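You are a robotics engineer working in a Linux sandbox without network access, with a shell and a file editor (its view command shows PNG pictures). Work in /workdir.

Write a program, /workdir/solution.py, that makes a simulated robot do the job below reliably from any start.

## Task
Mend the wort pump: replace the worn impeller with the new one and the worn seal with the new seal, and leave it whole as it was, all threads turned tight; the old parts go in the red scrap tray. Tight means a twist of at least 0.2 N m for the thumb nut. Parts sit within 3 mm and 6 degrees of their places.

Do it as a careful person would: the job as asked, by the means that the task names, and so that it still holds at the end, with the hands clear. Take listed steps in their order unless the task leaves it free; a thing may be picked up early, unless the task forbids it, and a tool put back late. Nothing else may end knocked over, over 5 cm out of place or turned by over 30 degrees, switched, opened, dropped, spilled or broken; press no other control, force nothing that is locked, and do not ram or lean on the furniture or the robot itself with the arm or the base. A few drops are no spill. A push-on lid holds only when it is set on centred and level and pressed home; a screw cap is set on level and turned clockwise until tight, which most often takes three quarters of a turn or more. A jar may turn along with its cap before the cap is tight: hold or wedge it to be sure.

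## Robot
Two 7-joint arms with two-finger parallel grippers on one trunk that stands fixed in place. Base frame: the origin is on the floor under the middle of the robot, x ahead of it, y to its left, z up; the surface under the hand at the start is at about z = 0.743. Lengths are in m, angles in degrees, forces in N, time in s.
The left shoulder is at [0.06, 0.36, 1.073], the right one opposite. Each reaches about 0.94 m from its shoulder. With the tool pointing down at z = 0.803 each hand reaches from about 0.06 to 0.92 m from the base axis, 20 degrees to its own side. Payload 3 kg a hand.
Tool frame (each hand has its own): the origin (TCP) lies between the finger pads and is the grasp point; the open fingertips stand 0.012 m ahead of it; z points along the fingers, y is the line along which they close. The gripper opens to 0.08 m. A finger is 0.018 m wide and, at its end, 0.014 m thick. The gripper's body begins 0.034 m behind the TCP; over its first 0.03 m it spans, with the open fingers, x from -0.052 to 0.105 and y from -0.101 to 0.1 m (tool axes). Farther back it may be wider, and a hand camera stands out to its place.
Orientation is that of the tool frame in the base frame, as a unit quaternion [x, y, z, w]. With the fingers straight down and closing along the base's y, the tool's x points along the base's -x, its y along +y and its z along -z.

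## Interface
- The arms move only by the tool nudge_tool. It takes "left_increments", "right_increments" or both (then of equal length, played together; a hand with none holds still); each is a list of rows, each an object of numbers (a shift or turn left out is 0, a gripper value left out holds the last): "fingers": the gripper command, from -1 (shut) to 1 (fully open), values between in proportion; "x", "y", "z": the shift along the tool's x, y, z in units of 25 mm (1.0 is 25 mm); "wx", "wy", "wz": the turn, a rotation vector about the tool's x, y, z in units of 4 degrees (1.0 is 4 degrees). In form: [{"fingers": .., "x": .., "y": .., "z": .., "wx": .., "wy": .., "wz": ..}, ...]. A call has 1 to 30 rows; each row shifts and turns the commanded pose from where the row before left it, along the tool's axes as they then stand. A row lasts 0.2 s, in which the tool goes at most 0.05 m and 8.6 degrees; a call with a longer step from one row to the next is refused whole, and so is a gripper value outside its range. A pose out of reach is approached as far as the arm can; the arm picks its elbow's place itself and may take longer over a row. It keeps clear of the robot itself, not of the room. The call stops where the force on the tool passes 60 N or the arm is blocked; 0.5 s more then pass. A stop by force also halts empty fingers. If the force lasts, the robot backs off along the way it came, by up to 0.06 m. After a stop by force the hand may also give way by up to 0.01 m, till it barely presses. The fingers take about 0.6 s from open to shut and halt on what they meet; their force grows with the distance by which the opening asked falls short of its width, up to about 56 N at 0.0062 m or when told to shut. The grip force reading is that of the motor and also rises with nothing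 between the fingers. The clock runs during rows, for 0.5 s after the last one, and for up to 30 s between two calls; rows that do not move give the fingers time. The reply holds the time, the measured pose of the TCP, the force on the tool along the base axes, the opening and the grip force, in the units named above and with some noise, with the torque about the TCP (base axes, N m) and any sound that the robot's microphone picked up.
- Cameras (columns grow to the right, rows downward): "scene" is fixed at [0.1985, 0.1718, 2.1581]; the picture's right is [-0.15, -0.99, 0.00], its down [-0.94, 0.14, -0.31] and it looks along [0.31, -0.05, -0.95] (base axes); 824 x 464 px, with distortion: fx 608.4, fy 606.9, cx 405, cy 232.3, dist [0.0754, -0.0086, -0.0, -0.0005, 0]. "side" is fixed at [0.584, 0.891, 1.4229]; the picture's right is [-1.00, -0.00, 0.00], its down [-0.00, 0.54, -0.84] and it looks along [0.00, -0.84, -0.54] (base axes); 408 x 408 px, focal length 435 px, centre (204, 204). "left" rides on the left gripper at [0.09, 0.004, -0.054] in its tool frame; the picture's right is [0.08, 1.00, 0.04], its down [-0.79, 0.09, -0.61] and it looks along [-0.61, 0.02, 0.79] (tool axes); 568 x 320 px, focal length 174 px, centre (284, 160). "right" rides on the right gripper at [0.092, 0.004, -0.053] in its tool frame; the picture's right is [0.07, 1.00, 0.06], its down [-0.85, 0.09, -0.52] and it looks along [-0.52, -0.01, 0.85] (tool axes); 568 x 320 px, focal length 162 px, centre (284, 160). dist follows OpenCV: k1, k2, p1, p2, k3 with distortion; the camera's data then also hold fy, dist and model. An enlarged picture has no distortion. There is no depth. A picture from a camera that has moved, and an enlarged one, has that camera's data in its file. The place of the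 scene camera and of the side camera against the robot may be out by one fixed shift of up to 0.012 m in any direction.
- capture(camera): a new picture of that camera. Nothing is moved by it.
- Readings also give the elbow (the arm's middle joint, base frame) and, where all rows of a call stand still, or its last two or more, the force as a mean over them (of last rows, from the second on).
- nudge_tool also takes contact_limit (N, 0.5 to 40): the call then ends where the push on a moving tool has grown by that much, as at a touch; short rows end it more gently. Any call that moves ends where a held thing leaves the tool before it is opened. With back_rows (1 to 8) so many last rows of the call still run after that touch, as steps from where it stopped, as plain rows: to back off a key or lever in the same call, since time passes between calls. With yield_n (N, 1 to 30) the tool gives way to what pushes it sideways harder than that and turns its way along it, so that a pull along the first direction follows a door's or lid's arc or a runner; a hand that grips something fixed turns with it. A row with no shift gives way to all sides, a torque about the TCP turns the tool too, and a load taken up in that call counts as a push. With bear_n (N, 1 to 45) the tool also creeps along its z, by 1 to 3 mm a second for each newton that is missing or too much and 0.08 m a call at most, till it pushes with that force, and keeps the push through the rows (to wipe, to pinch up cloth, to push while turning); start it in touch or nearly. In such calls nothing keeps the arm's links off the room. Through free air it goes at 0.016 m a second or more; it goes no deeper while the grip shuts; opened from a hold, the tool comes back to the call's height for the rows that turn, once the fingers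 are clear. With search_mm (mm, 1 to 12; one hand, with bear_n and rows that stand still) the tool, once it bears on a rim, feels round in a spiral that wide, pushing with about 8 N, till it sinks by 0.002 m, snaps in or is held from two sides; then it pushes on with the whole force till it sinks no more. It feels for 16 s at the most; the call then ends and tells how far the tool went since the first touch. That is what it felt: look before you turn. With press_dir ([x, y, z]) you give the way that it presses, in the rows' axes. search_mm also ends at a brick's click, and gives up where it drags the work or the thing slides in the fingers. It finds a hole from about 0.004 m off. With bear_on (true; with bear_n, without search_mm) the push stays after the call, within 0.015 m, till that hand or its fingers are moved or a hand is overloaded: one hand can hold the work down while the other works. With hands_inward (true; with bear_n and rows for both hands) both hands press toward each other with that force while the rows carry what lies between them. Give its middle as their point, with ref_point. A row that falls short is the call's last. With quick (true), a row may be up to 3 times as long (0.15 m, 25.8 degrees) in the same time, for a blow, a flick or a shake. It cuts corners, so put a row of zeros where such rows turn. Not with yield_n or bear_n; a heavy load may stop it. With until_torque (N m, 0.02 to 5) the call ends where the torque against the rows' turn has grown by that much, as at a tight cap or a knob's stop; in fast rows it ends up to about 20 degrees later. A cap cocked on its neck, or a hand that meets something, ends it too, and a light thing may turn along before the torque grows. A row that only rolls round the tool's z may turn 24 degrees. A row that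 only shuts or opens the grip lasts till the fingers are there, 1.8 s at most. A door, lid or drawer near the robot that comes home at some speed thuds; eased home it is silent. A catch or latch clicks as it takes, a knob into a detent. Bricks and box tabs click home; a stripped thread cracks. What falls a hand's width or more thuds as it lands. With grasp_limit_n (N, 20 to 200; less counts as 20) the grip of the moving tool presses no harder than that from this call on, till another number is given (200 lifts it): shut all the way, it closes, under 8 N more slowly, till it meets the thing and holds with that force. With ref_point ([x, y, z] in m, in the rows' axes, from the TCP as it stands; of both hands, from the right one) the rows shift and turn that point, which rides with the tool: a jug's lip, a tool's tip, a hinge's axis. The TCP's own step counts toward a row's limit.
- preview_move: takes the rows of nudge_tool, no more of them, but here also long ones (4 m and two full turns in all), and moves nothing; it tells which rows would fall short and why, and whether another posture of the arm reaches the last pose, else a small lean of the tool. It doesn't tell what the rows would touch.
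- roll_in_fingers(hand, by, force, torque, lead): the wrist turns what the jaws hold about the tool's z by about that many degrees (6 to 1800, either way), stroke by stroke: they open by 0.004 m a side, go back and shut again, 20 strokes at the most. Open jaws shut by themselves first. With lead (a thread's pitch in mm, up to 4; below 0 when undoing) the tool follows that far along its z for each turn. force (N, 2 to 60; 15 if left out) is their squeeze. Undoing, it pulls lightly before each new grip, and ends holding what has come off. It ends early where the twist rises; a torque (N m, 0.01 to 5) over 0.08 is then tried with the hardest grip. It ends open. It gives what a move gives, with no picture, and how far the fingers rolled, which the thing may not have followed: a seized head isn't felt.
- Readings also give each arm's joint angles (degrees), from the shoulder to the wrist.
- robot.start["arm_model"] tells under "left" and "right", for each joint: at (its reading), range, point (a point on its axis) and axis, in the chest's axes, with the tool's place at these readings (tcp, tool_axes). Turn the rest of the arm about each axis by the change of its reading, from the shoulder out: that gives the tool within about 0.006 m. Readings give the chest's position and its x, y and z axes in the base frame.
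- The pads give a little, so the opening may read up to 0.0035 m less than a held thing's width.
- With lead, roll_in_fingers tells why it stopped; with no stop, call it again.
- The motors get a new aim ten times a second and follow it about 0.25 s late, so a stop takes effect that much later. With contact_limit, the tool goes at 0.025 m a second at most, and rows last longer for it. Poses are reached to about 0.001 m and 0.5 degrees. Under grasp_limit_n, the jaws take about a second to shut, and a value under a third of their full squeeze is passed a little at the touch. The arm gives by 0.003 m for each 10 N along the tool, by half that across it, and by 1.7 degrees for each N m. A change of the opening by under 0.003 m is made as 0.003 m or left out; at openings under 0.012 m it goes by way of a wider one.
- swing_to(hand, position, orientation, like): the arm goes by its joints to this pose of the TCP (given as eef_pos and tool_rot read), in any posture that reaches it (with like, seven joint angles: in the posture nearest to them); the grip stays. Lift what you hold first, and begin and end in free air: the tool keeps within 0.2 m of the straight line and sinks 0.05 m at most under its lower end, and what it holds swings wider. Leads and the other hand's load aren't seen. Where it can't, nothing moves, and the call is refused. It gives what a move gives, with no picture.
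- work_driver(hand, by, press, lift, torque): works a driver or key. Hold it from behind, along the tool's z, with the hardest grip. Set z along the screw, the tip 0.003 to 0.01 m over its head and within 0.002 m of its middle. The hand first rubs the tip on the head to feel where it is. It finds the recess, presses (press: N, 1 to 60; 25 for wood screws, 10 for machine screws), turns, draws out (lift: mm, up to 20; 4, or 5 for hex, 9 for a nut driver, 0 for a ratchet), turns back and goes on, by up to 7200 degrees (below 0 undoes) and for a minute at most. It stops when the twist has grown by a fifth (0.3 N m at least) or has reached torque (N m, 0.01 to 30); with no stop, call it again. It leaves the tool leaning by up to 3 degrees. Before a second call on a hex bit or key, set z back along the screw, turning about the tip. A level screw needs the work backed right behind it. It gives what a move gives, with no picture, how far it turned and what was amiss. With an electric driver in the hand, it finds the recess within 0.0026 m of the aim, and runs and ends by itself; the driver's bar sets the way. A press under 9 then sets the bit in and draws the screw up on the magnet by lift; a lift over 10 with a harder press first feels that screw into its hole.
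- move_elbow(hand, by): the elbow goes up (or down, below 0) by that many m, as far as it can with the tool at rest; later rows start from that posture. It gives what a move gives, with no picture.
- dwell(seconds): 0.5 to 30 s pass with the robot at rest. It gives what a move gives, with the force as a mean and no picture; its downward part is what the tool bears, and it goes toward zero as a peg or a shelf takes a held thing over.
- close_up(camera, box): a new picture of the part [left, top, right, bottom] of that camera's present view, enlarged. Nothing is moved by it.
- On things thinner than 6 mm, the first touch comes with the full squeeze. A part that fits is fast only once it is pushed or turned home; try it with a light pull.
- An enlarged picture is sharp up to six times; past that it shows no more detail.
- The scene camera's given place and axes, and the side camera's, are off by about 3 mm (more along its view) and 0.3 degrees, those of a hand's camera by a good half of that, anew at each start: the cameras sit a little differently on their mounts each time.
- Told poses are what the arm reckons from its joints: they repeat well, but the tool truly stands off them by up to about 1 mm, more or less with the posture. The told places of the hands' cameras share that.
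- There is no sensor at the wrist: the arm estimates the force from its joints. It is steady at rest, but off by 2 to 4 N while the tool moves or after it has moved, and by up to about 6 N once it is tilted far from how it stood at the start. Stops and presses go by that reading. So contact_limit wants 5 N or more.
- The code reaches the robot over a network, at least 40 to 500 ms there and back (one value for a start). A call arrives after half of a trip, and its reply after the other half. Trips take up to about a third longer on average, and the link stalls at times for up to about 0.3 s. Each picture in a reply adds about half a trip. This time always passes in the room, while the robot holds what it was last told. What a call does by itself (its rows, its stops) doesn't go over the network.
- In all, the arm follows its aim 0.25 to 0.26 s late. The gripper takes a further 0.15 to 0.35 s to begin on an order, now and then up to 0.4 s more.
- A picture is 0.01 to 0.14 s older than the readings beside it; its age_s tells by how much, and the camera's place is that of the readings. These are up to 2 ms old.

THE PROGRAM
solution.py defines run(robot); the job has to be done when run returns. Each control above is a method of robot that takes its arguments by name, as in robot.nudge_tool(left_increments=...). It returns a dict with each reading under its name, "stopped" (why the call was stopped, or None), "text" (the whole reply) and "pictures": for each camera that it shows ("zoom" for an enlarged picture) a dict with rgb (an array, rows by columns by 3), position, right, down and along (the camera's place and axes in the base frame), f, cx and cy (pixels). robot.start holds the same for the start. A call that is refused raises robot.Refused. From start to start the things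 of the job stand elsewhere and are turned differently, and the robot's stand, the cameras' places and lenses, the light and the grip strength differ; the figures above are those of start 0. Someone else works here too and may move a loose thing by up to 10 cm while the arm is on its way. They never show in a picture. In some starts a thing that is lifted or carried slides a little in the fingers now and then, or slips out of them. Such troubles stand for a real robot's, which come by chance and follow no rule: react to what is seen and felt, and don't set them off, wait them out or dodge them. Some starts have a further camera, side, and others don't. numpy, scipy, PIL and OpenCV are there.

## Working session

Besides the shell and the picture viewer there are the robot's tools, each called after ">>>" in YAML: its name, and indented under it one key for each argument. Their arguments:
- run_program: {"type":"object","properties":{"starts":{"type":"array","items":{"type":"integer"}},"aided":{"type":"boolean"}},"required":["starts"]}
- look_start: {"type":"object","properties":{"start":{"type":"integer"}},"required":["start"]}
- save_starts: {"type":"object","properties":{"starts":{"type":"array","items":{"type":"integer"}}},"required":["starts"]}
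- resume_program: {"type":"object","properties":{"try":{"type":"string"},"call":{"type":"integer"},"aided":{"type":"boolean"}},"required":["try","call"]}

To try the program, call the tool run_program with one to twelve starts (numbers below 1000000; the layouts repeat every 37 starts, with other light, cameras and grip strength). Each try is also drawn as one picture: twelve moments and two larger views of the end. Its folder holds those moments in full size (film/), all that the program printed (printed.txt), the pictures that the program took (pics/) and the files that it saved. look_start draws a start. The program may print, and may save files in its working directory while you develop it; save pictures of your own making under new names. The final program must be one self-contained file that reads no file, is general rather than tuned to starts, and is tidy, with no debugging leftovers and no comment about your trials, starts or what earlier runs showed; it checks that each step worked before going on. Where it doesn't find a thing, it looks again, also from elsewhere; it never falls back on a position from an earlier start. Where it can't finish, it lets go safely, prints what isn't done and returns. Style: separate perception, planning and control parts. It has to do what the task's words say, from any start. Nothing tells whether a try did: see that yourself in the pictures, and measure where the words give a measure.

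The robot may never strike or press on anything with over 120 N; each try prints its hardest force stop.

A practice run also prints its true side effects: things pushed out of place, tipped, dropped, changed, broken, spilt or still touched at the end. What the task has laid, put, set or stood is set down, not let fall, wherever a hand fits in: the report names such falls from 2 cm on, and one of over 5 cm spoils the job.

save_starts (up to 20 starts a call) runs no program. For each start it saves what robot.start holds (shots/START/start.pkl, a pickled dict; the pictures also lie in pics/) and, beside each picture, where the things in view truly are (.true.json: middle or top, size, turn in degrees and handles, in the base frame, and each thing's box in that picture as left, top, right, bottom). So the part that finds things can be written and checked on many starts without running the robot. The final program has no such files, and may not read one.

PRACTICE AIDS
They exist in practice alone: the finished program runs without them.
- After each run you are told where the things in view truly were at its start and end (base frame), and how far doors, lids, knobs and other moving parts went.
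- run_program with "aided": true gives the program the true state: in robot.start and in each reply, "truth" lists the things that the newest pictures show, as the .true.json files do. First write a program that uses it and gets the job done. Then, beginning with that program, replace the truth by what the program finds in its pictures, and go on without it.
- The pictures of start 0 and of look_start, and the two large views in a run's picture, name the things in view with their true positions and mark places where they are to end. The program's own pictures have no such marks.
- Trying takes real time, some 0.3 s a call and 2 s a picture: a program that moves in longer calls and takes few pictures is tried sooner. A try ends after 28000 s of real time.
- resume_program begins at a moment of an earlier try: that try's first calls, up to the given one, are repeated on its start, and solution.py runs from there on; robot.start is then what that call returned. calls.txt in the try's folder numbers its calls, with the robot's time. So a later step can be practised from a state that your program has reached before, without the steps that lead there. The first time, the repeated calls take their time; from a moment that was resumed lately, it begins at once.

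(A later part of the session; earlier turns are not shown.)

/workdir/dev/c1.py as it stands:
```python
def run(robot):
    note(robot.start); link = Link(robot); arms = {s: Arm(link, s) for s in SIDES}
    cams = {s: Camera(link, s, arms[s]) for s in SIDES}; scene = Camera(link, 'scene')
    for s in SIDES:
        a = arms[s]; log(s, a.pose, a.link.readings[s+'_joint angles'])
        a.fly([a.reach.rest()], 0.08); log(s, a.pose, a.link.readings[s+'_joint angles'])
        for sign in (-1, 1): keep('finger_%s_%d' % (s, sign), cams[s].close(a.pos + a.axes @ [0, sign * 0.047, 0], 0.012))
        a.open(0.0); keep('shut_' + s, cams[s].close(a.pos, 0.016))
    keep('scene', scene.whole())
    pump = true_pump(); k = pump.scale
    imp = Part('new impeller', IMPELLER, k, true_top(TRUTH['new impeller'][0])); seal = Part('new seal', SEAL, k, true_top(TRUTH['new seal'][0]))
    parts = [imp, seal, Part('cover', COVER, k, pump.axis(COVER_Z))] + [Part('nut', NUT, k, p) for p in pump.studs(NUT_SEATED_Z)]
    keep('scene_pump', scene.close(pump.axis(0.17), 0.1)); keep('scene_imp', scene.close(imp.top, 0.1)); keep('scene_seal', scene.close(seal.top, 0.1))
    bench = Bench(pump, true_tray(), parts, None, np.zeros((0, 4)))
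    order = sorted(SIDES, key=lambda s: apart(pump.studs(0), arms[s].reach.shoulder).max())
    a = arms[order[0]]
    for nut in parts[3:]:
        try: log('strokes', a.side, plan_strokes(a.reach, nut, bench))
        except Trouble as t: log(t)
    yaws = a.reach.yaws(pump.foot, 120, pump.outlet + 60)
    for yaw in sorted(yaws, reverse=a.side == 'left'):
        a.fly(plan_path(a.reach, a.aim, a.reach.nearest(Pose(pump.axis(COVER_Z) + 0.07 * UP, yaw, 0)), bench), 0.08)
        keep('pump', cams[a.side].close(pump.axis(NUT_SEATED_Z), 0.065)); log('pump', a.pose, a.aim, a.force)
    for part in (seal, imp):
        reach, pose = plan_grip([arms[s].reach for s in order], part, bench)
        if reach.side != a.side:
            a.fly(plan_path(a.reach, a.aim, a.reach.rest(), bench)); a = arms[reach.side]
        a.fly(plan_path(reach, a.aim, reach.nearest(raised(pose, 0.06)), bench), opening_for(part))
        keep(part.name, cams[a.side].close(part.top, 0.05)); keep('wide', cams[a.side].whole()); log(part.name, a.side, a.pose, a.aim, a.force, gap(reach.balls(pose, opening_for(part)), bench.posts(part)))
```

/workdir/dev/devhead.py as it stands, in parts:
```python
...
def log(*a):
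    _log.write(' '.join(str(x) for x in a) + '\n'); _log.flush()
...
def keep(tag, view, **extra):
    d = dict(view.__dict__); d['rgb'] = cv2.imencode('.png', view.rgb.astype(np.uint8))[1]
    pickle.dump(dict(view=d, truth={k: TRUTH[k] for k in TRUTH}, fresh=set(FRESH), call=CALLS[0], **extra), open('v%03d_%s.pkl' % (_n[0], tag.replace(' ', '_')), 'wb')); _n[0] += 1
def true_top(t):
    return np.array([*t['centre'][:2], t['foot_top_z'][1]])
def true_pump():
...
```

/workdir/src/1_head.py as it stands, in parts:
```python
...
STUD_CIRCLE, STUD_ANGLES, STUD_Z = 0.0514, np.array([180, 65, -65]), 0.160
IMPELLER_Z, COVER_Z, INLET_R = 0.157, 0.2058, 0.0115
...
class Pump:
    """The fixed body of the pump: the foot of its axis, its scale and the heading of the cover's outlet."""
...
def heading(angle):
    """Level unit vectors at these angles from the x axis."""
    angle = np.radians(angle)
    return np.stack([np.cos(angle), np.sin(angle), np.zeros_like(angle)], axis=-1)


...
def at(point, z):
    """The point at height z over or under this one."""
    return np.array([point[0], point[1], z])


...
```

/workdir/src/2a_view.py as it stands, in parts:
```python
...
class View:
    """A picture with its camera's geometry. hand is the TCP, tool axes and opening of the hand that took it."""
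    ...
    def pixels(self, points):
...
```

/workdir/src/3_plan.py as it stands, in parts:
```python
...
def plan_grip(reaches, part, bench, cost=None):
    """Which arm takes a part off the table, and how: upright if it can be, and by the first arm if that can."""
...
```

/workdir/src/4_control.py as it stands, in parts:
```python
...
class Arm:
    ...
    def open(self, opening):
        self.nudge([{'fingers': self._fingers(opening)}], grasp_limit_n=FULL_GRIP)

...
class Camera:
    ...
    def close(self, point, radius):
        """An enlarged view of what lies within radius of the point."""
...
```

View /workdir/view/a.png

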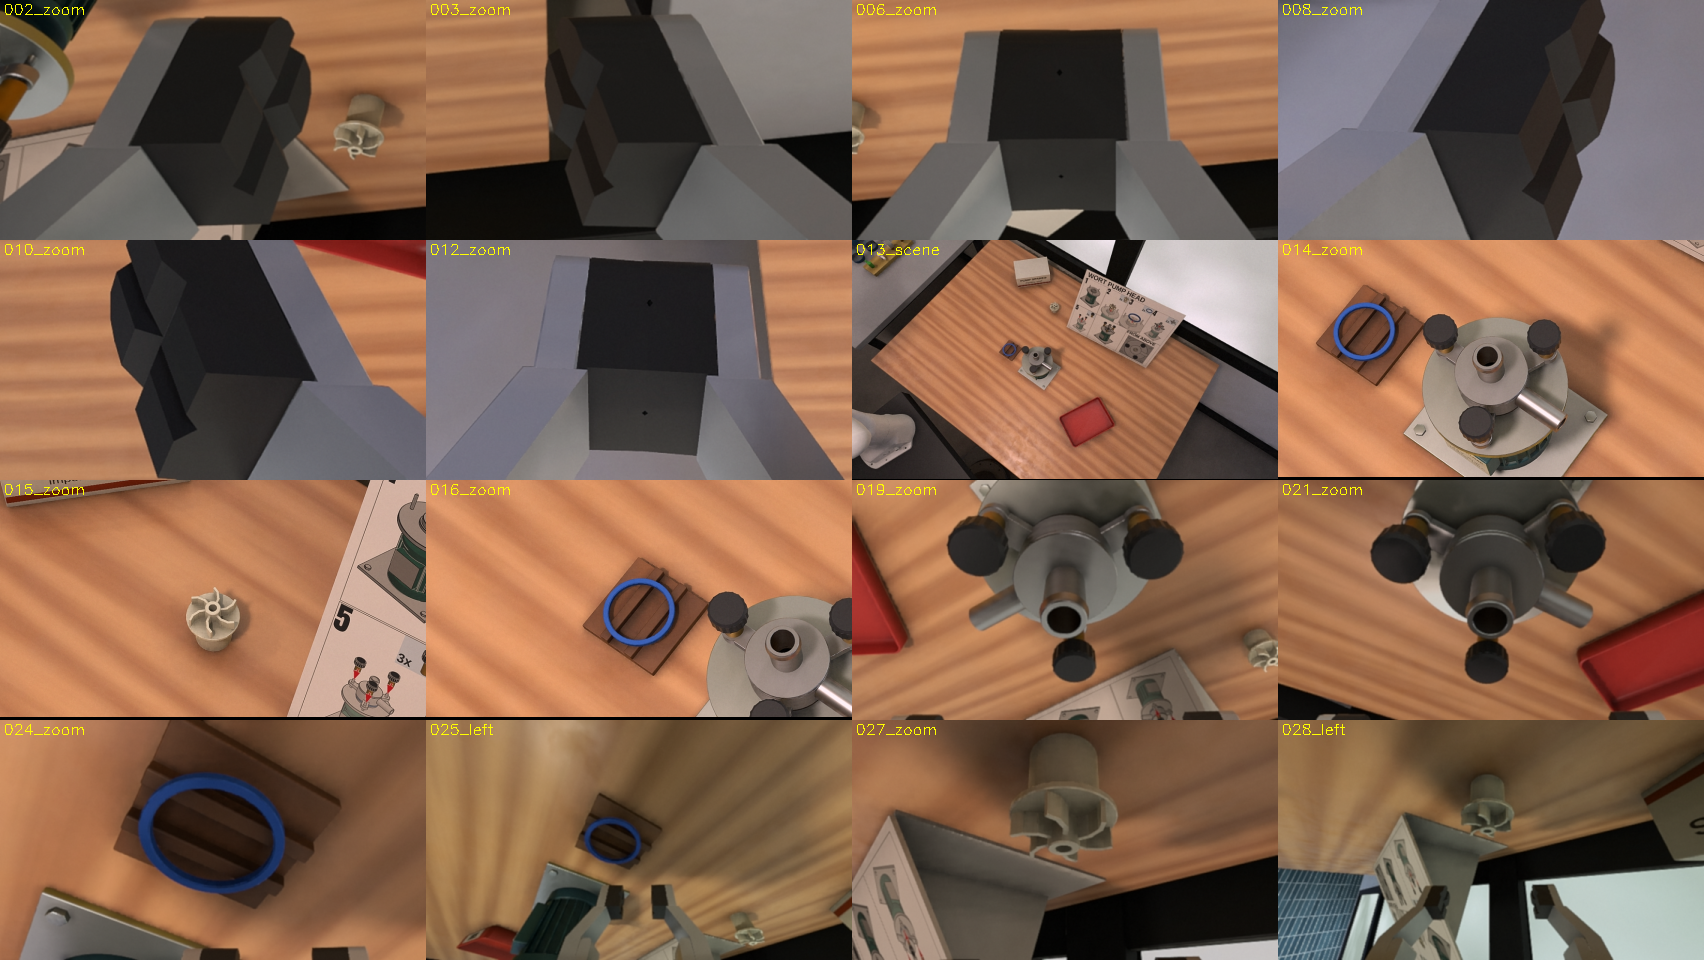

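```bash
cd /workdir && python3 - <<'EOF'
s=open('dev/c1.py').read()
s=s.replace("""        reach, pose = plan_grip([arms[s].reach for s in order], part, bench)
""","""        try: reach, pose = plan_grip([arms[s].reach for s in order], part, bench)
        except Trouble as t: log(t); continue
""").replace("""        for sign in (-1, 1): keep('finger_%s_%d' % (s, sign), cams[s].close(a.pos + a.axes @ [0, sign * 0.047, 0], 0.012))
""","""        keep('open_' + s, cams[s].close(a.pos, 0.036))
""")
open('dev/c1.py','w').write(s)
EOF
cat src/1_head.py src/2a_view.py src/3_plan.py src/4_control.py dev/devhead.py dev/c1.py > solution.py
```

```text
(no output)
```

>>> run_program:
  starts: [0,1,2,3,5,6,7,8,9,10,12,15]
  aided: true

```text
start 0: the program ran to its end; ended at 29 s after 22 calls; force stops 0; side effects: none; picture: runs/032_start0/film.png
truly, at the start (base frame, m): new impeller middle [0.571, 0.304, 0.766], turned 157.0 degrees; new seal middle [0.792, 0.355, 0.761], turned -165.0 degrees; pump cover middle [0.68, 0.163, 0.924], turned -89.0 degrees; thumb nut middle [0.729, 0.147, 0.92], turned 138.0 degrees; thumb nut middle [0.679, 0.223, 0.92], turned -109.0 degrees; thumb nut middle [0.632, 0.145, 0.92], turned 109.0 degrees; worn seal middle [0.68, 0.169, 0.887], turned -89.0 degrees; scrap tray top [0.69, -0.105, 0.748], turned -106.0 degrees
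truly, at the end (base frame, m): new impeller middle [0.571, 0.304, 0.766], turned 157.0 degrees; new seal middle [0.792, 0.355, 0.761], turned -165.0 degrees; pump cover middle [0.68, 0.163, 0.924], turned -89.0 degrees; thumb nut middle [0.729, 0.147, 0.92], turned 138.0 degrees; thumb nut middle [0.679, 0.223, 0.92], turned -109.0 degrees; thumb nut middle [0.632, 0.145, 0.92], turned 109.0 degrees; worn seal middle [0.68, 0.169, 0.887], turned -89.0 degrees; scrap tray top [0.69, -0.105, 0.748], turned -106.0 degrees; seal rest middle [0.791, 0.354, 0.751], turned -69.0 degrees; red scrap tray middle [0.69, -0.105, 0.76], turned -106.0 degrees

start 1: the program ran to its end; ended at 29 s after 22 calls; force stops 0; side effects: none; picture: runs/032_start1/film.png
truly, at the start (base frame, m): new impeller middle [0.561, 0.274, 0.758], turned -103.0 degrees; new seal middle [0.65, 0.441, 0.758], turned 137.0 degrees; pump cover middle [0.638, 0.159, 0.898], turned -92.0 degrees; thumb nut middle [0.681, 0.143, 0.894], turned -92.0 degrees; thumb nut middle [0.64, 0.212, 0.894], turned -92.0 degrees; thumb nut middle [0.594, 0.146, 0.894], turned -92.0 degrees; scrap tray top [0.618, -0.066, 0.742], turned -91.0 degrees; seal rest middle [0.649, 0.444, 0.747], turned -133.0 degrees
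truly, at the end (base frame, m): new impeller middle [0.561, 0.274, 0.758], turned -103.0 degrees; new seal middle [0.65, 0.441, 0.758], turned 137.0 degrees; pump cover middle [0.638, 0.159, 0.898], turned -92.0 degrees; thumb nut middle [0.681, 0.143, 0.894], turned -92.0 degrees; thumb nut middle [0.64, 0.212, 0.894], turned -92.0 degrees; thumb nut middle [0.594, 0.146, 0.894], turned -92.0 degrees; scrap tray top [0.618, -0.066, 0.742], turned -91.0 degrees; seal rest middle [0.649, 0.444, 0.747], turned -133.0 degrees; red scrap tray middle [0.618, -0.066, 0.754], turned -91.0 degrees; leaflet middle [0.898, 0.101, 0.875], turned -84.0 degrees

start 2: the program ran to its end; ended at 28 s after 22 calls; force stops 0; side effects: none; picture: runs/032_start2/film.png
truly, at the start (base frame, m): new impeller middle [0.586, 0.45, 0.759], turned -157.0 degrees; new seal middle [0.72, 0.415, 0.757], turned -4.0 degrees; pump cover middle [0.673, 0.241, 0.899], turned -84.0 degrees; thumb nut middle [0.718, 0.23, 0.895], turned -84.0 degrees; thumb nut middle [0.668, 0.294, 0.895], turned -84.0 degrees; thumb nut middle [0.632, 0.222, 0.895], turned -84.0 degrees; scrap tray top [0.787, -0.171, 0.743], turned -66.0 degrees
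truly, at the end (base frame, m): new impeller middle [0.586, 0.45, 0.759], turned -157.0 degrees; new seal middle [0.72, 0.415, 0.757], turned -4.0 degrees; pump cover middle [0.673, 0.241, 0.899], turned -84.0 degrees; thumb nut middle [0.718, 0.23, 0.895], turned -84.0 degrees; thumb nut middle [0.668, 0.294, 0.895], turned -84.0 degrees; thumb nut middle [0.632, 0.222, 0.895], turned -84.0 degrees; worn seal middle [0.673, 0.246, 0.866], turned -84.0 degrees; scrap tray top [0.787, -0.171, 0.743], turned -66.0 degrees; seal rest middle [0.719, 0.416, 0.747], turned -92.0 degrees; leaflet middle [0.946, 0.229, 0.88], turned -85.0 degrees; spares box middle [0.961, 0.62, 0.774], turned -92.0 degrees

start 3: the program ran to its end; ended at 32 s after 22 calls; force stops 0; side effects: none; picture: runs/032_start3/film.png
truly, at the start (base frame, m): new impeller middle [0.599, 0.396, 0.756], turned 146.0 degrees; new seal middle [0.711, 0.476, 0.752], turned -1.0 degrees; pump cover middle [0.619, 0.258, 0.91], turned -87.0 degrees; thumb nut middle [0.668, 0.244, 0.905], turned -87.0 degrees; thumb nut middle [0.616, 0.316, 0.905], turned -87.0 degrees; thumb nut middle [0.573, 0.238, 0.906], turned -106.0 degrees; worn impeller middle [0.619, 0.263, 0.872], turned -87.0 degrees; scrap tray top [0.665, -0.026, 0.738], turned -98.0 degrees
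truly, at the end (base frame, m): new impeller middle [0.599, 0.396, 0.756], turned 146.0 degrees; new seal middle [0.711, 0.476, 0.752], turned -1.0 degrees; pump cover middle [0.619, 0.258, 0.91], turned -87.0 degrees; thumb nut middle [0.668, 0.244, 0.905], turned -87.0 degrees; thumb nut middle [0.616, 0.316, 0.905], turned -87.0 degrees; thumb nut middle [0.573, 0.238, 0.906], turned -106.0 degrees; worn impeller middle [0.619, 0.263, 0.872], turned -87.0 degrees; scrap tray top [0.665, -0.026, 0.738], turned -98.0 degrees; seal rest middle [0.711, 0.476, 0.741], turned -73.0 degrees; red scrap tray middle [0.665, -0.026, 0.749], turned -98.0 degrees; leaflet middle [0.985, 0.162, 0.874], turned -87.0 degrees

start 5: the program ran to its end; ended at 37 s after 22 calls; force stops 0; side effects: none; picture: runs/032_start5/film.png
truly, at the start (base frame, m): new impeller middle [0.617, 0.228, 0.764], turned -118.0 degrees; new seal middle [0.778, 0.384, 0.762], turned 174.0 degrees; pump cover middle [0.738, 0.169, 0.908], turned -81.0 degrees; thumb nut middle [0.785, 0.161, 0.904], turned -81.0 degrees; thumb nut middle [0.729, 0.223, 0.904], turned -81.0 degrees; thumb nut middle [0.697, 0.147, 0.905], turned 171.0 degrees; worn seal middle [0.737, 0.174, 0.874], turned -81.0 degrees; scrap tray top [0.738, -0.207, 0.747], turned -70.0 degrees
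truly, at the end (base frame, m): new impeller middle [0.617, 0.228, 0.764], turned -118.0 degrees; new seal middle [0.778, 0.384, 0.762], turned 174.0 degrees; pump cover middle [0.738, 0.169, 0.908], turned -81.0 degrees; thumb nut middle [0.785, 0.161, 0.904], turned -81.0 degrees; thumb nut middle [0.729, 0.223, 0.904], turned -81.0 degrees; thumb nut middle [0.697, 0.147, 0.905], turned 171.0 degrees; scrap tray top [0.738, -0.207, 0.747], turned -70.0 degrees; seal rest middle [0.772, 0.385, 0.751], turned -92.0 degrees

start 6: the program ran to its end; ended at 28 s after 22 calls; force stops 0; side effects: none; picture: runs/032_start6/film.png
truly, at the start (base frame, m): new impeller middle [0.558, 0.401, 0.766], turned 172.0 degrees; new seal middle [0.776, 0.47, 0.763], turned 144.0 degrees; pump cover middle [0.692, 0.23, 0.917], turned -84.0 degrees; thumb nut middle [0.74, 0.219, 0.912], turned -84.0 degrees; thumb nut middle [0.687, 0.287, 0.914], turned -33.0 degrees; thumb nut middle [0.647, 0.21, 0.912], turned 120.0 degrees; scrap tray top [0.723, -0.129, 0.748], turned -98.0 degrees; red scrap tray middle [0.723, -0.129, 0.759], turned -98.0 degrees
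truly, at the end (base frame, m): new impeller middle [0.558, 0.401, 0.766], turned 172.0 degrees; new seal middle [0.776, 0.47, 0.763], turned 144.0 degrees; pump cover middle [0.692, 0.23, 0.917], turned -84.0 degrees; thumb nut middle [0.74, 0.219, 0.912], turned -84.0 degrees; thumb nut middle [0.687, 0.287, 0.914], turned -33.0 degrees; thumb nut middle [0.647, 0.21, 0.912], turned 120.0 degrees; worn seal middle [0.692, 0.236, 0.881], turned -84.0 degrees; scrap tray top [0.723, -0.129, 0.748], turned -98.0 degrees; seal rest middle [0.778, 0.47, 0.753], turned -121.0 degrees

start 7: the program ran to its end; ended at 33 s after 22 calls; force stops 0; side effects: none; picture: runs/032_start7/film.png
truly, at the start (base frame, m): new impeller middle [0.692, 0.468, 0.769], turned -141.0 degrees; new seal middle [0.807, 0.518, 0.765], turned -174.0 degrees; pump cover middle [0.672, 0.318, 0.924], turned -75.0 degrees; thumb nut middle [0.723, 0.314, 0.92], turned -75.0 degrees; thumb nut middle [0.657, 0.375, 0.921], turned 12.0 degrees; thumb nut middle [0.63, 0.29, 0.92], turned -75.0 degrees; worn impeller middle [0.671, 0.324, 0.886], turned -75.0 degrees; worn seal middle [0.671, 0.324, 0.887], turned -75.0 degrees; scrap tray top [0.661, 0.004, 0.75], turned -27.0 degrees
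truly, at the end (base frame, m): new impeller middle [0.715, 0.529, 0.769], turned -141.0 degrees; new seal middle [0.807, 0.518, 0.765], turned -174.0 degrees; pump cover middle [0.672, 0.318, 0.924], turned -75.0 degrees; thumb nut middle [0.723, 0.314, 0.92], turned -75.0 degrees; thumb nut middle [0.657, 0.375, 0.921], turned 12.0 degrees; thumb nut middle [0.63, 0.29, 0.92], turned -75.0 degrees; worn impeller middle [0.671, 0.324, 0.886], turned -75.0 degrees; scrap tray top [0.661, 0.004, 0.75], turned -27.0 degrees; seal rest middle [0.805, 0.517, 0.754], turned -79.0 degrees; leaflet middle [1.006, 0.213, 0.872], turned -72.0 degrees; spares box middle [0.863, 0.819, 0.781], turned -98.0 degrees

start 8: the program ran to its end; ended at 32 s after 22 calls; force stops 0; side effects: none; picture: runs/032_start8/film.png
truly, at the start (base frame, m): new impeller middle [0.73, 0.115, 0.756], turned 72.0 degrees; new seal middle [0.702, 0.464, 0.754], turned 45.0 degrees; pump cover middle [0.7, 0.257, 0.898], turned -77.0 degrees; thumb nut middle [0.747, 0.253, 0.894], turned -77.0 degrees; thumb nut middle [0.688, 0.31, 0.895], turned 10.0 degrees; thumb nut middle [0.661, 0.233, 0.894], turned -77.0 degrees; worn impeller middle [0.699, 0.263, 0.864], turned -77.0 degrees; worn seal middle [0.699, 0.263, 0.865], turned -77.0 degrees; scrap tray top [0.814, -0.061, 0.74], turned -74.0 degrees
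truly, at the end (base frame, m): new impeller middle [0.73, 0.115, 0.756], turned 72.0 degrees; new seal middle [0.702, 0.464, 0.754], turned 45.0 degrees; pump cover middle [0.7, 0.257, 0.898], turned -77.0 degrees; thumb nut middle [0.747, 0.253, 0.894], turned -77.0 degrees; thumb nut middle [0.688, 0.31, 0.895], turned 10.0 degrees; thumb nut middle [0.661, 0.233, 0.894], turned -77.0 degrees; worn impeller middle [0.699, 0.263, 0.864], turned -77.0 degrees; scrap tray top [0.814, -0.061, 0.74], turned -74.0 degrees; red scrap tray middle [0.814, -0.061, 0.752], turned -74.0 degrees; leaflet middle [1.019, 0.226, 0.876], turned -66.0 degrees; seal rest middle [0.698, 0.46, 0.744], turned -44.0 degrees

start 9: the program ran to its end; ended at 30 s after 22 calls; force stops 0; side effects: none; picture: runs/032_start9/film.png
truly, at the start (base frame, m): new impeller middle [0.586, 0.344, 0.765], turned 58.0 degrees; new seal middle [0.657, 0.455, 0.762], turned -16.0 degrees; pump cover middle [0.717, 0.198, 0.911], turned -81.0 degrees; thumb nut middle [0.764, 0.19, 0.908], turned 119.0 degrees; thumb nut middle [0.708, 0.252, 0.908], turned -68.0 degrees; thumb nut middle [0.675, 0.175, 0.907], turned -131.0 degrees; scrap tray top [0.699, -0.106, 0.748], turned -86.0 degrees
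truly, at the end (base frame, m): new impeller middle [0.586, 0.344, 0.765], turned 58.0 degrees; new seal middle [0.657, 0.455, 0.762], turned -16.0 degrees; pump cover middle [0.717, 0.198, 0.911], turned -81.0 degrees; thumb nut middle [0.764, 0.19, 0.908], turned 119.0 degrees; thumb nut middle [0.708, 0.252, 0.908], turned -68.0 degrees; thumb nut middle [0.675, 0.175, 0.907], turned -131.0 degrees; scrap tray top [0.699, -0.106, 0.748], turned -86.0 degrees; seal rest middle [0.654, 0.454, 0.752], turned -106.0 degrees

start 10: the program ran to its end; ended at 28 s after 22 calls; force stops 0; side effects: none; picture: runs/032_start10/film.png
truly, at the start (base frame, m): new impeller middle [0.592, 0.402, 0.764], turned 68.0 degrees; new seal middle [0.744, 0.394, 0.763], turned 40.0 degrees; pump cover middle [0.677, 0.252, 0.903], turned -79.0 degrees; thumb nut middle [0.722, 0.246, 0.9], turned -131.0 degrees; thumb nut middle [0.667, 0.303, 0.9], turned 88.0 degrees; thumb nut middle [0.638, 0.229, 0.899], turned 154.0 degrees; scrap tray top [0.634, -0.067, 0.748], turned -96.0 degrees
truly, at the end (base frame, m): new impeller middle [0.592, 0.402, 0.764], turned 68.0 degrees; new seal middle [0.744, 0.394, 0.763], turned 40.0 degrees; pump cover middle [0.677, 0.252, 0.903], turned -79.0 degrees; thumb nut middle [0.722, 0.246, 0.9], turned -131.0 degrees; thumb nut middle [0.667, 0.303, 0.9], turned 88.0 degrees; thumb nut middle [0.638, 0.229, 0.899], turned 154.0 degrees; scrap tray top [0.634, -0.067, 0.748], turned -96.0 degrees; seal rest middle [0.741, 0.393, 0.752], turned -78.0 degrees; leaflet middle [0.946, 0.294, 0.879], turned -74.0 degrees; spares box middle [0.923, 0.668, 0.78], turned -103.0 degrees

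start 12: the program ran to its end; ended at 50 s after 25 calls; force stops 0; side effects: none; picture: runs/032_start12/film.png
truly, at the start (base frame, m): new impeller middle [0.597, 0.234, 0.768], turned 130.0 degrees; new seal middle [0.74, 0.234, 0.768], turned 167.0 degrees; pump cover middle [0.673, 0.011, 0.908], turned -95.0 degrees; thumb nut middle [0.714, -0.008, 0.905], turned 23.0 degrees; thumb nut middle [0.678, 0.063, 0.904], turned -95.0 degrees; thumb nut middle [0.628, 0.0, 0.904], turned 92.0 degrees; scrap tray top [0.657, -0.369, 0.752], turned -47.0 degrees; red scrap tray middle [0.657, -0.369, 0.764], turned -47.0 degrees
truly, at the end (base frame, m): new impeller middle [0.597, 0.234, 0.768], turned 130.0 degrees; new seal middle [0.74, 0.234, 0.768], turned 167.0 degrees; pump cover middle [0.673, 0.011, 0.908], turned -95.0 degrees; thumb nut middle [0.714, -0.008, 0.905], turned 23.0 degrees; thumb nut middle [0.678, 0.063, 0.904], turned -95.0 degrees; thumb nut middle [0.628, 0.0, 0.904], turned 92.0 degrees; scrap tray top [0.657, -0.369, 0.752], turned -47.0 degrees; seal rest middle [0.742, 0.234, 0.757], turned -123.0 degrees; leaflet middle [0.957, -0.037, 0.878], turned -111.0 degrees

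start 15: the program ran to its end; ended at 29 s after 22 calls; force stops 0; side effects: none; picture: runs/032_start15/film.png
truly, at the start (base frame, m): new impeller middle [0.694, 0.203, 0.767], turned 97.0 degrees; new seal middle [0.577, 0.263, 0.765], turned -165.0 degrees; pump cover middle [0.695, 0.049, 0.914], turned -81.0 degrees; thumb nut middle [0.742, 0.041, 0.91], turned 24.0 degrees; thumb nut middle [0.686, 0.104, 0.911], turned -159.0 degrees; thumb nut middle [0.653, 0.026, 0.91], turned 16.0 degrees; scrap tray top [0.8, -0.276, 0.75], turned -77.0 degrees; seal rest middle [0.579, 0.265, 0.754], turned -72.0 degrees
truly, at the end (base frame, m): new impeller middle [0.694, 0.203, 0.767], turned 97.0 degrees; new seal middle [0.577, 0.263, 0.765], turned -165.0 degrees; pump cover middle [0.695, 0.049, 0.914], turned -81.0 degrees; thumb nut middle [0.742, 0.041, 0.91], turned 24.0 degrees; thumb nut middle [0.686, 0.104, 0.911], turned -159.0 degrees; thumb nut middle [0.653, 0.026, 0.91], turned 16.0 degrees; worn seal middle [0.694, 0.054, 0.879], turned -81.0 degrees; scrap tray top [0.8, -0.276, 0.75], turned -77.0 degrees; seal rest middle [0.579, 0.265, 0.754], turned -72.0 degrees; leaflet middle [1.012, 0.01, 0.876], turned -73.0 degrees; spares box middle [0.991, 0.425, 0.781], turned -130.0 degrees
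```

```bash
cd /workdir && cat > dev/off.py <<'EOF'
import glob,pickle,sys,os,time,json
import numpy as np, cv2
np.set_printoptions(suppress=True,precision=4,linewidth=200)
exec(''.join(open(f).read() for f in sorted(glob.glob('/workdir/src/*.py'))))
def load(f):
    d=pickle.load(open(f,'rb')); v=View.__new__(View); v.__dict__.update(d['view']); v.rgb=cv2.imdecode(v.rgb,1).astype(np.float32); d['view']=v; d['file']=f
    return v,d
def files(tag,runs='*'): return sorted(glob.glob(f'/workdir/runs/{runs}/v[0-9][0-9][0-9]_{tag}.pkl'))
def true_top(t): return np.array([*t['centre'][:2], t['foot_top_z'][1]])
def true_pump(T):
    nuts=np.array([t['centre'] for t in T['thumb nut']]); cv=T['pump cover'][0]
    table=T['new impeller'][0]['foot_top_z'][0]; k=(cv['foot_top_z'][1]-table)/COVER_Z
    if len(nuts)==3: foot=at((nuts-STUD_CIRCLE*k*heading(cv['yaw']+STUD_ANGLES).mean(0)).mean(0),table)
    else: foot=at(cv['centre']-0.006*k*heading(cv['yaw']),table)
    return Pump(foot,k,cv['yaw'])
def run_pump(f): return true_pump(pickle.load(open(sorted(glob.glob(os.path.dirname(f)+'/v*_scene.pkl'))[0],'rb'))['truth'])
def name(f): return f.split('/')[-2].replace('_start','s')+'/'+f.split('/')[-1][1:4]
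def sheet(ims,cols,w,labels=None,out='/workdir/view/a.png'):
    o=[]
    for i,im in enumerate(ims):
        im=np.clip(im,0,255).astype(np.uint8)
        if im.ndim==2: im=np.dstack([im]*3)
        im=cv2.resize(im[:,:,::-1],(w,int(im.shape[0]*w/im.shape[1])),interpolation=cv2.INTER_AREA if w<im.shape[1] else cv2.INTER_CUBIC)
        if labels: cv2.putText(im,str(labels[i]),(3,12),0,0.4,(0,255,255),1)
        o.append(im)
    rows=[]
    for i in range(0,len(o),cols):
        r=o[i:i+cols]; h=max(x.shape[0] for x in r)
        rows.append(np.hstack([np.pad(x,((0,h-x.shape[0]),(0,0),(0,0))) for x in r]+[np.zeros((h,w,3),np.uint8)]*(cols-len(r))))
    cv2.imwrite(out,np.vstack(rows))
def ortho(v,c,half,step):
    g=np.arange(-half,half+step/2,step); P=c+np.stack(np.meshgrid(g,g,[0.],indexing='ij'),-1)[:,:,0]
    u=v.pixels(P).astype(np.float32); return cv2.remap(v.rgb,u[...,0],u[...,1],cv2.INTER_LINEAR)
def dots(im,v,P,col=(0,255,0)):
    for u in v.pixels(np.reshape(P,(-1,3))): 
        if 0<=u[0]<im.shape[1]-.5 and 0<=u[1]<im.shape[0]-.5: cv2.circle(im,(int(round(u[0])),int(round(u[1]))),1,col,-1)
    return im
EOF
cat > dev/t1.py <<'EOF'
exec(open('dev/off.py').read())
ims=[];L=[]
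for f in files('new_impeller'):
    v,d=load(f); t=d['truth']['new impeller'][0]
    v2,d2=load(glob.glob(os.path.dirname(f)+'/*scene_imp.pkl')[0]); t2=d2['truth']['new impeller'][0]
    ims+=[ortho(v,true_top(t),0.035,0.00025),ortho(v2,true_top(t2),0.04,0.0003)]; L+=[name(f)+' %d'%t['yaw'],t['size']]
sheet(ims,8,200,L)
EOF
python3 dev/t1.py
```

```text
(no output)
```

View /workdir/view/a.png

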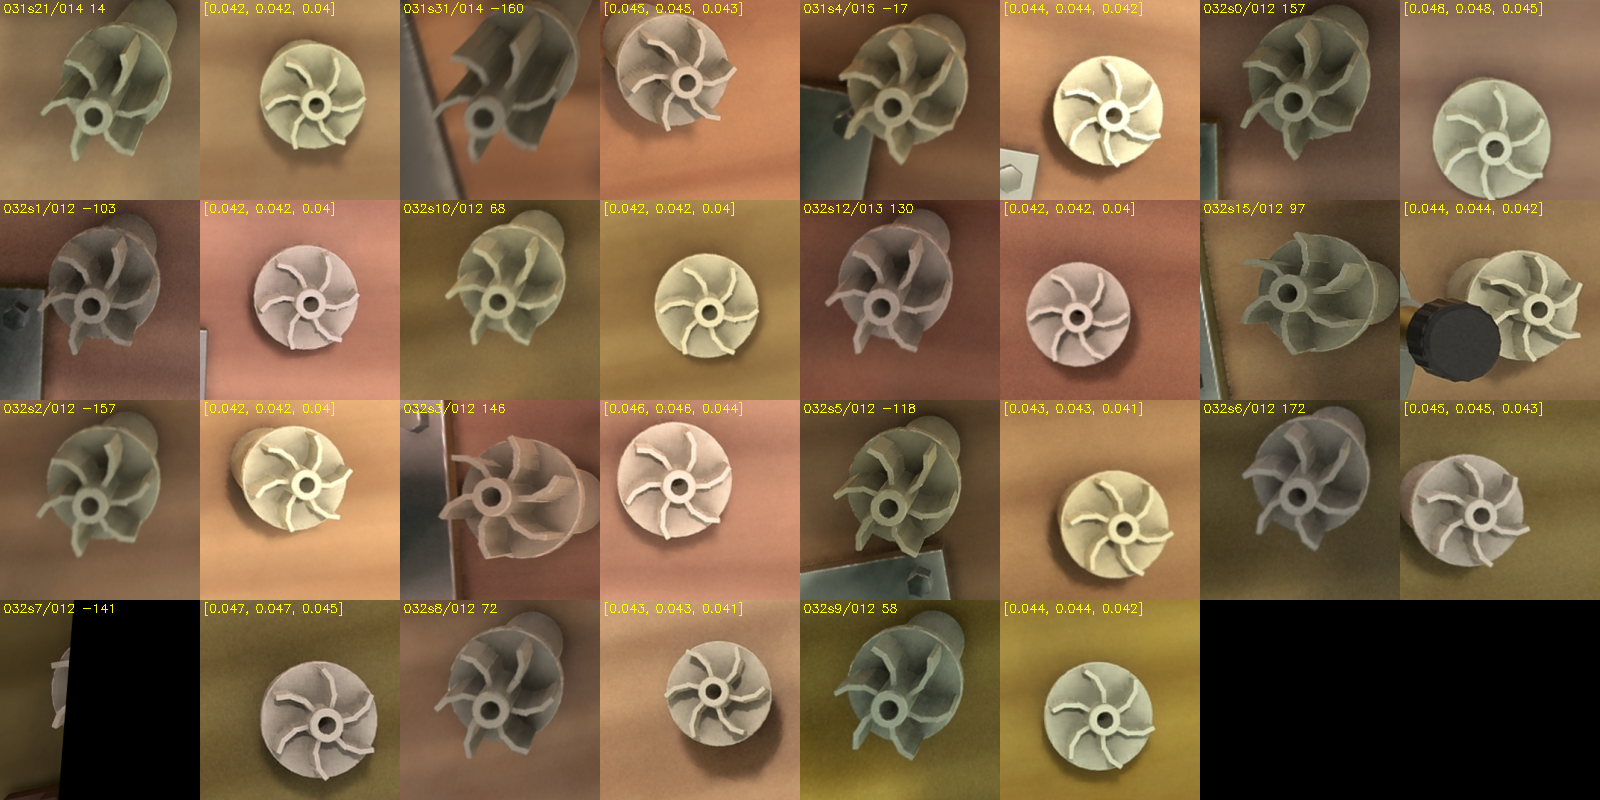

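```bash
cd /workdir && cat > dev/t1.py <<'EOF'
exec(open('dev/off.py').read())
ims=[]
for f in ['runs/032_start0/v008_pump.pkl','runs/032_start10/v009_pump.pkl','runs/032_start0/v012_new_impeller.pkl','runs/032_start0/v000_open_left.pkl']:
    v,d=load(f); ims.append(255*(v.rgb/255)**0.6)
sheet(ims,2,900)
EOF
python3 dev/t1.py
```

```text
(no output)
```

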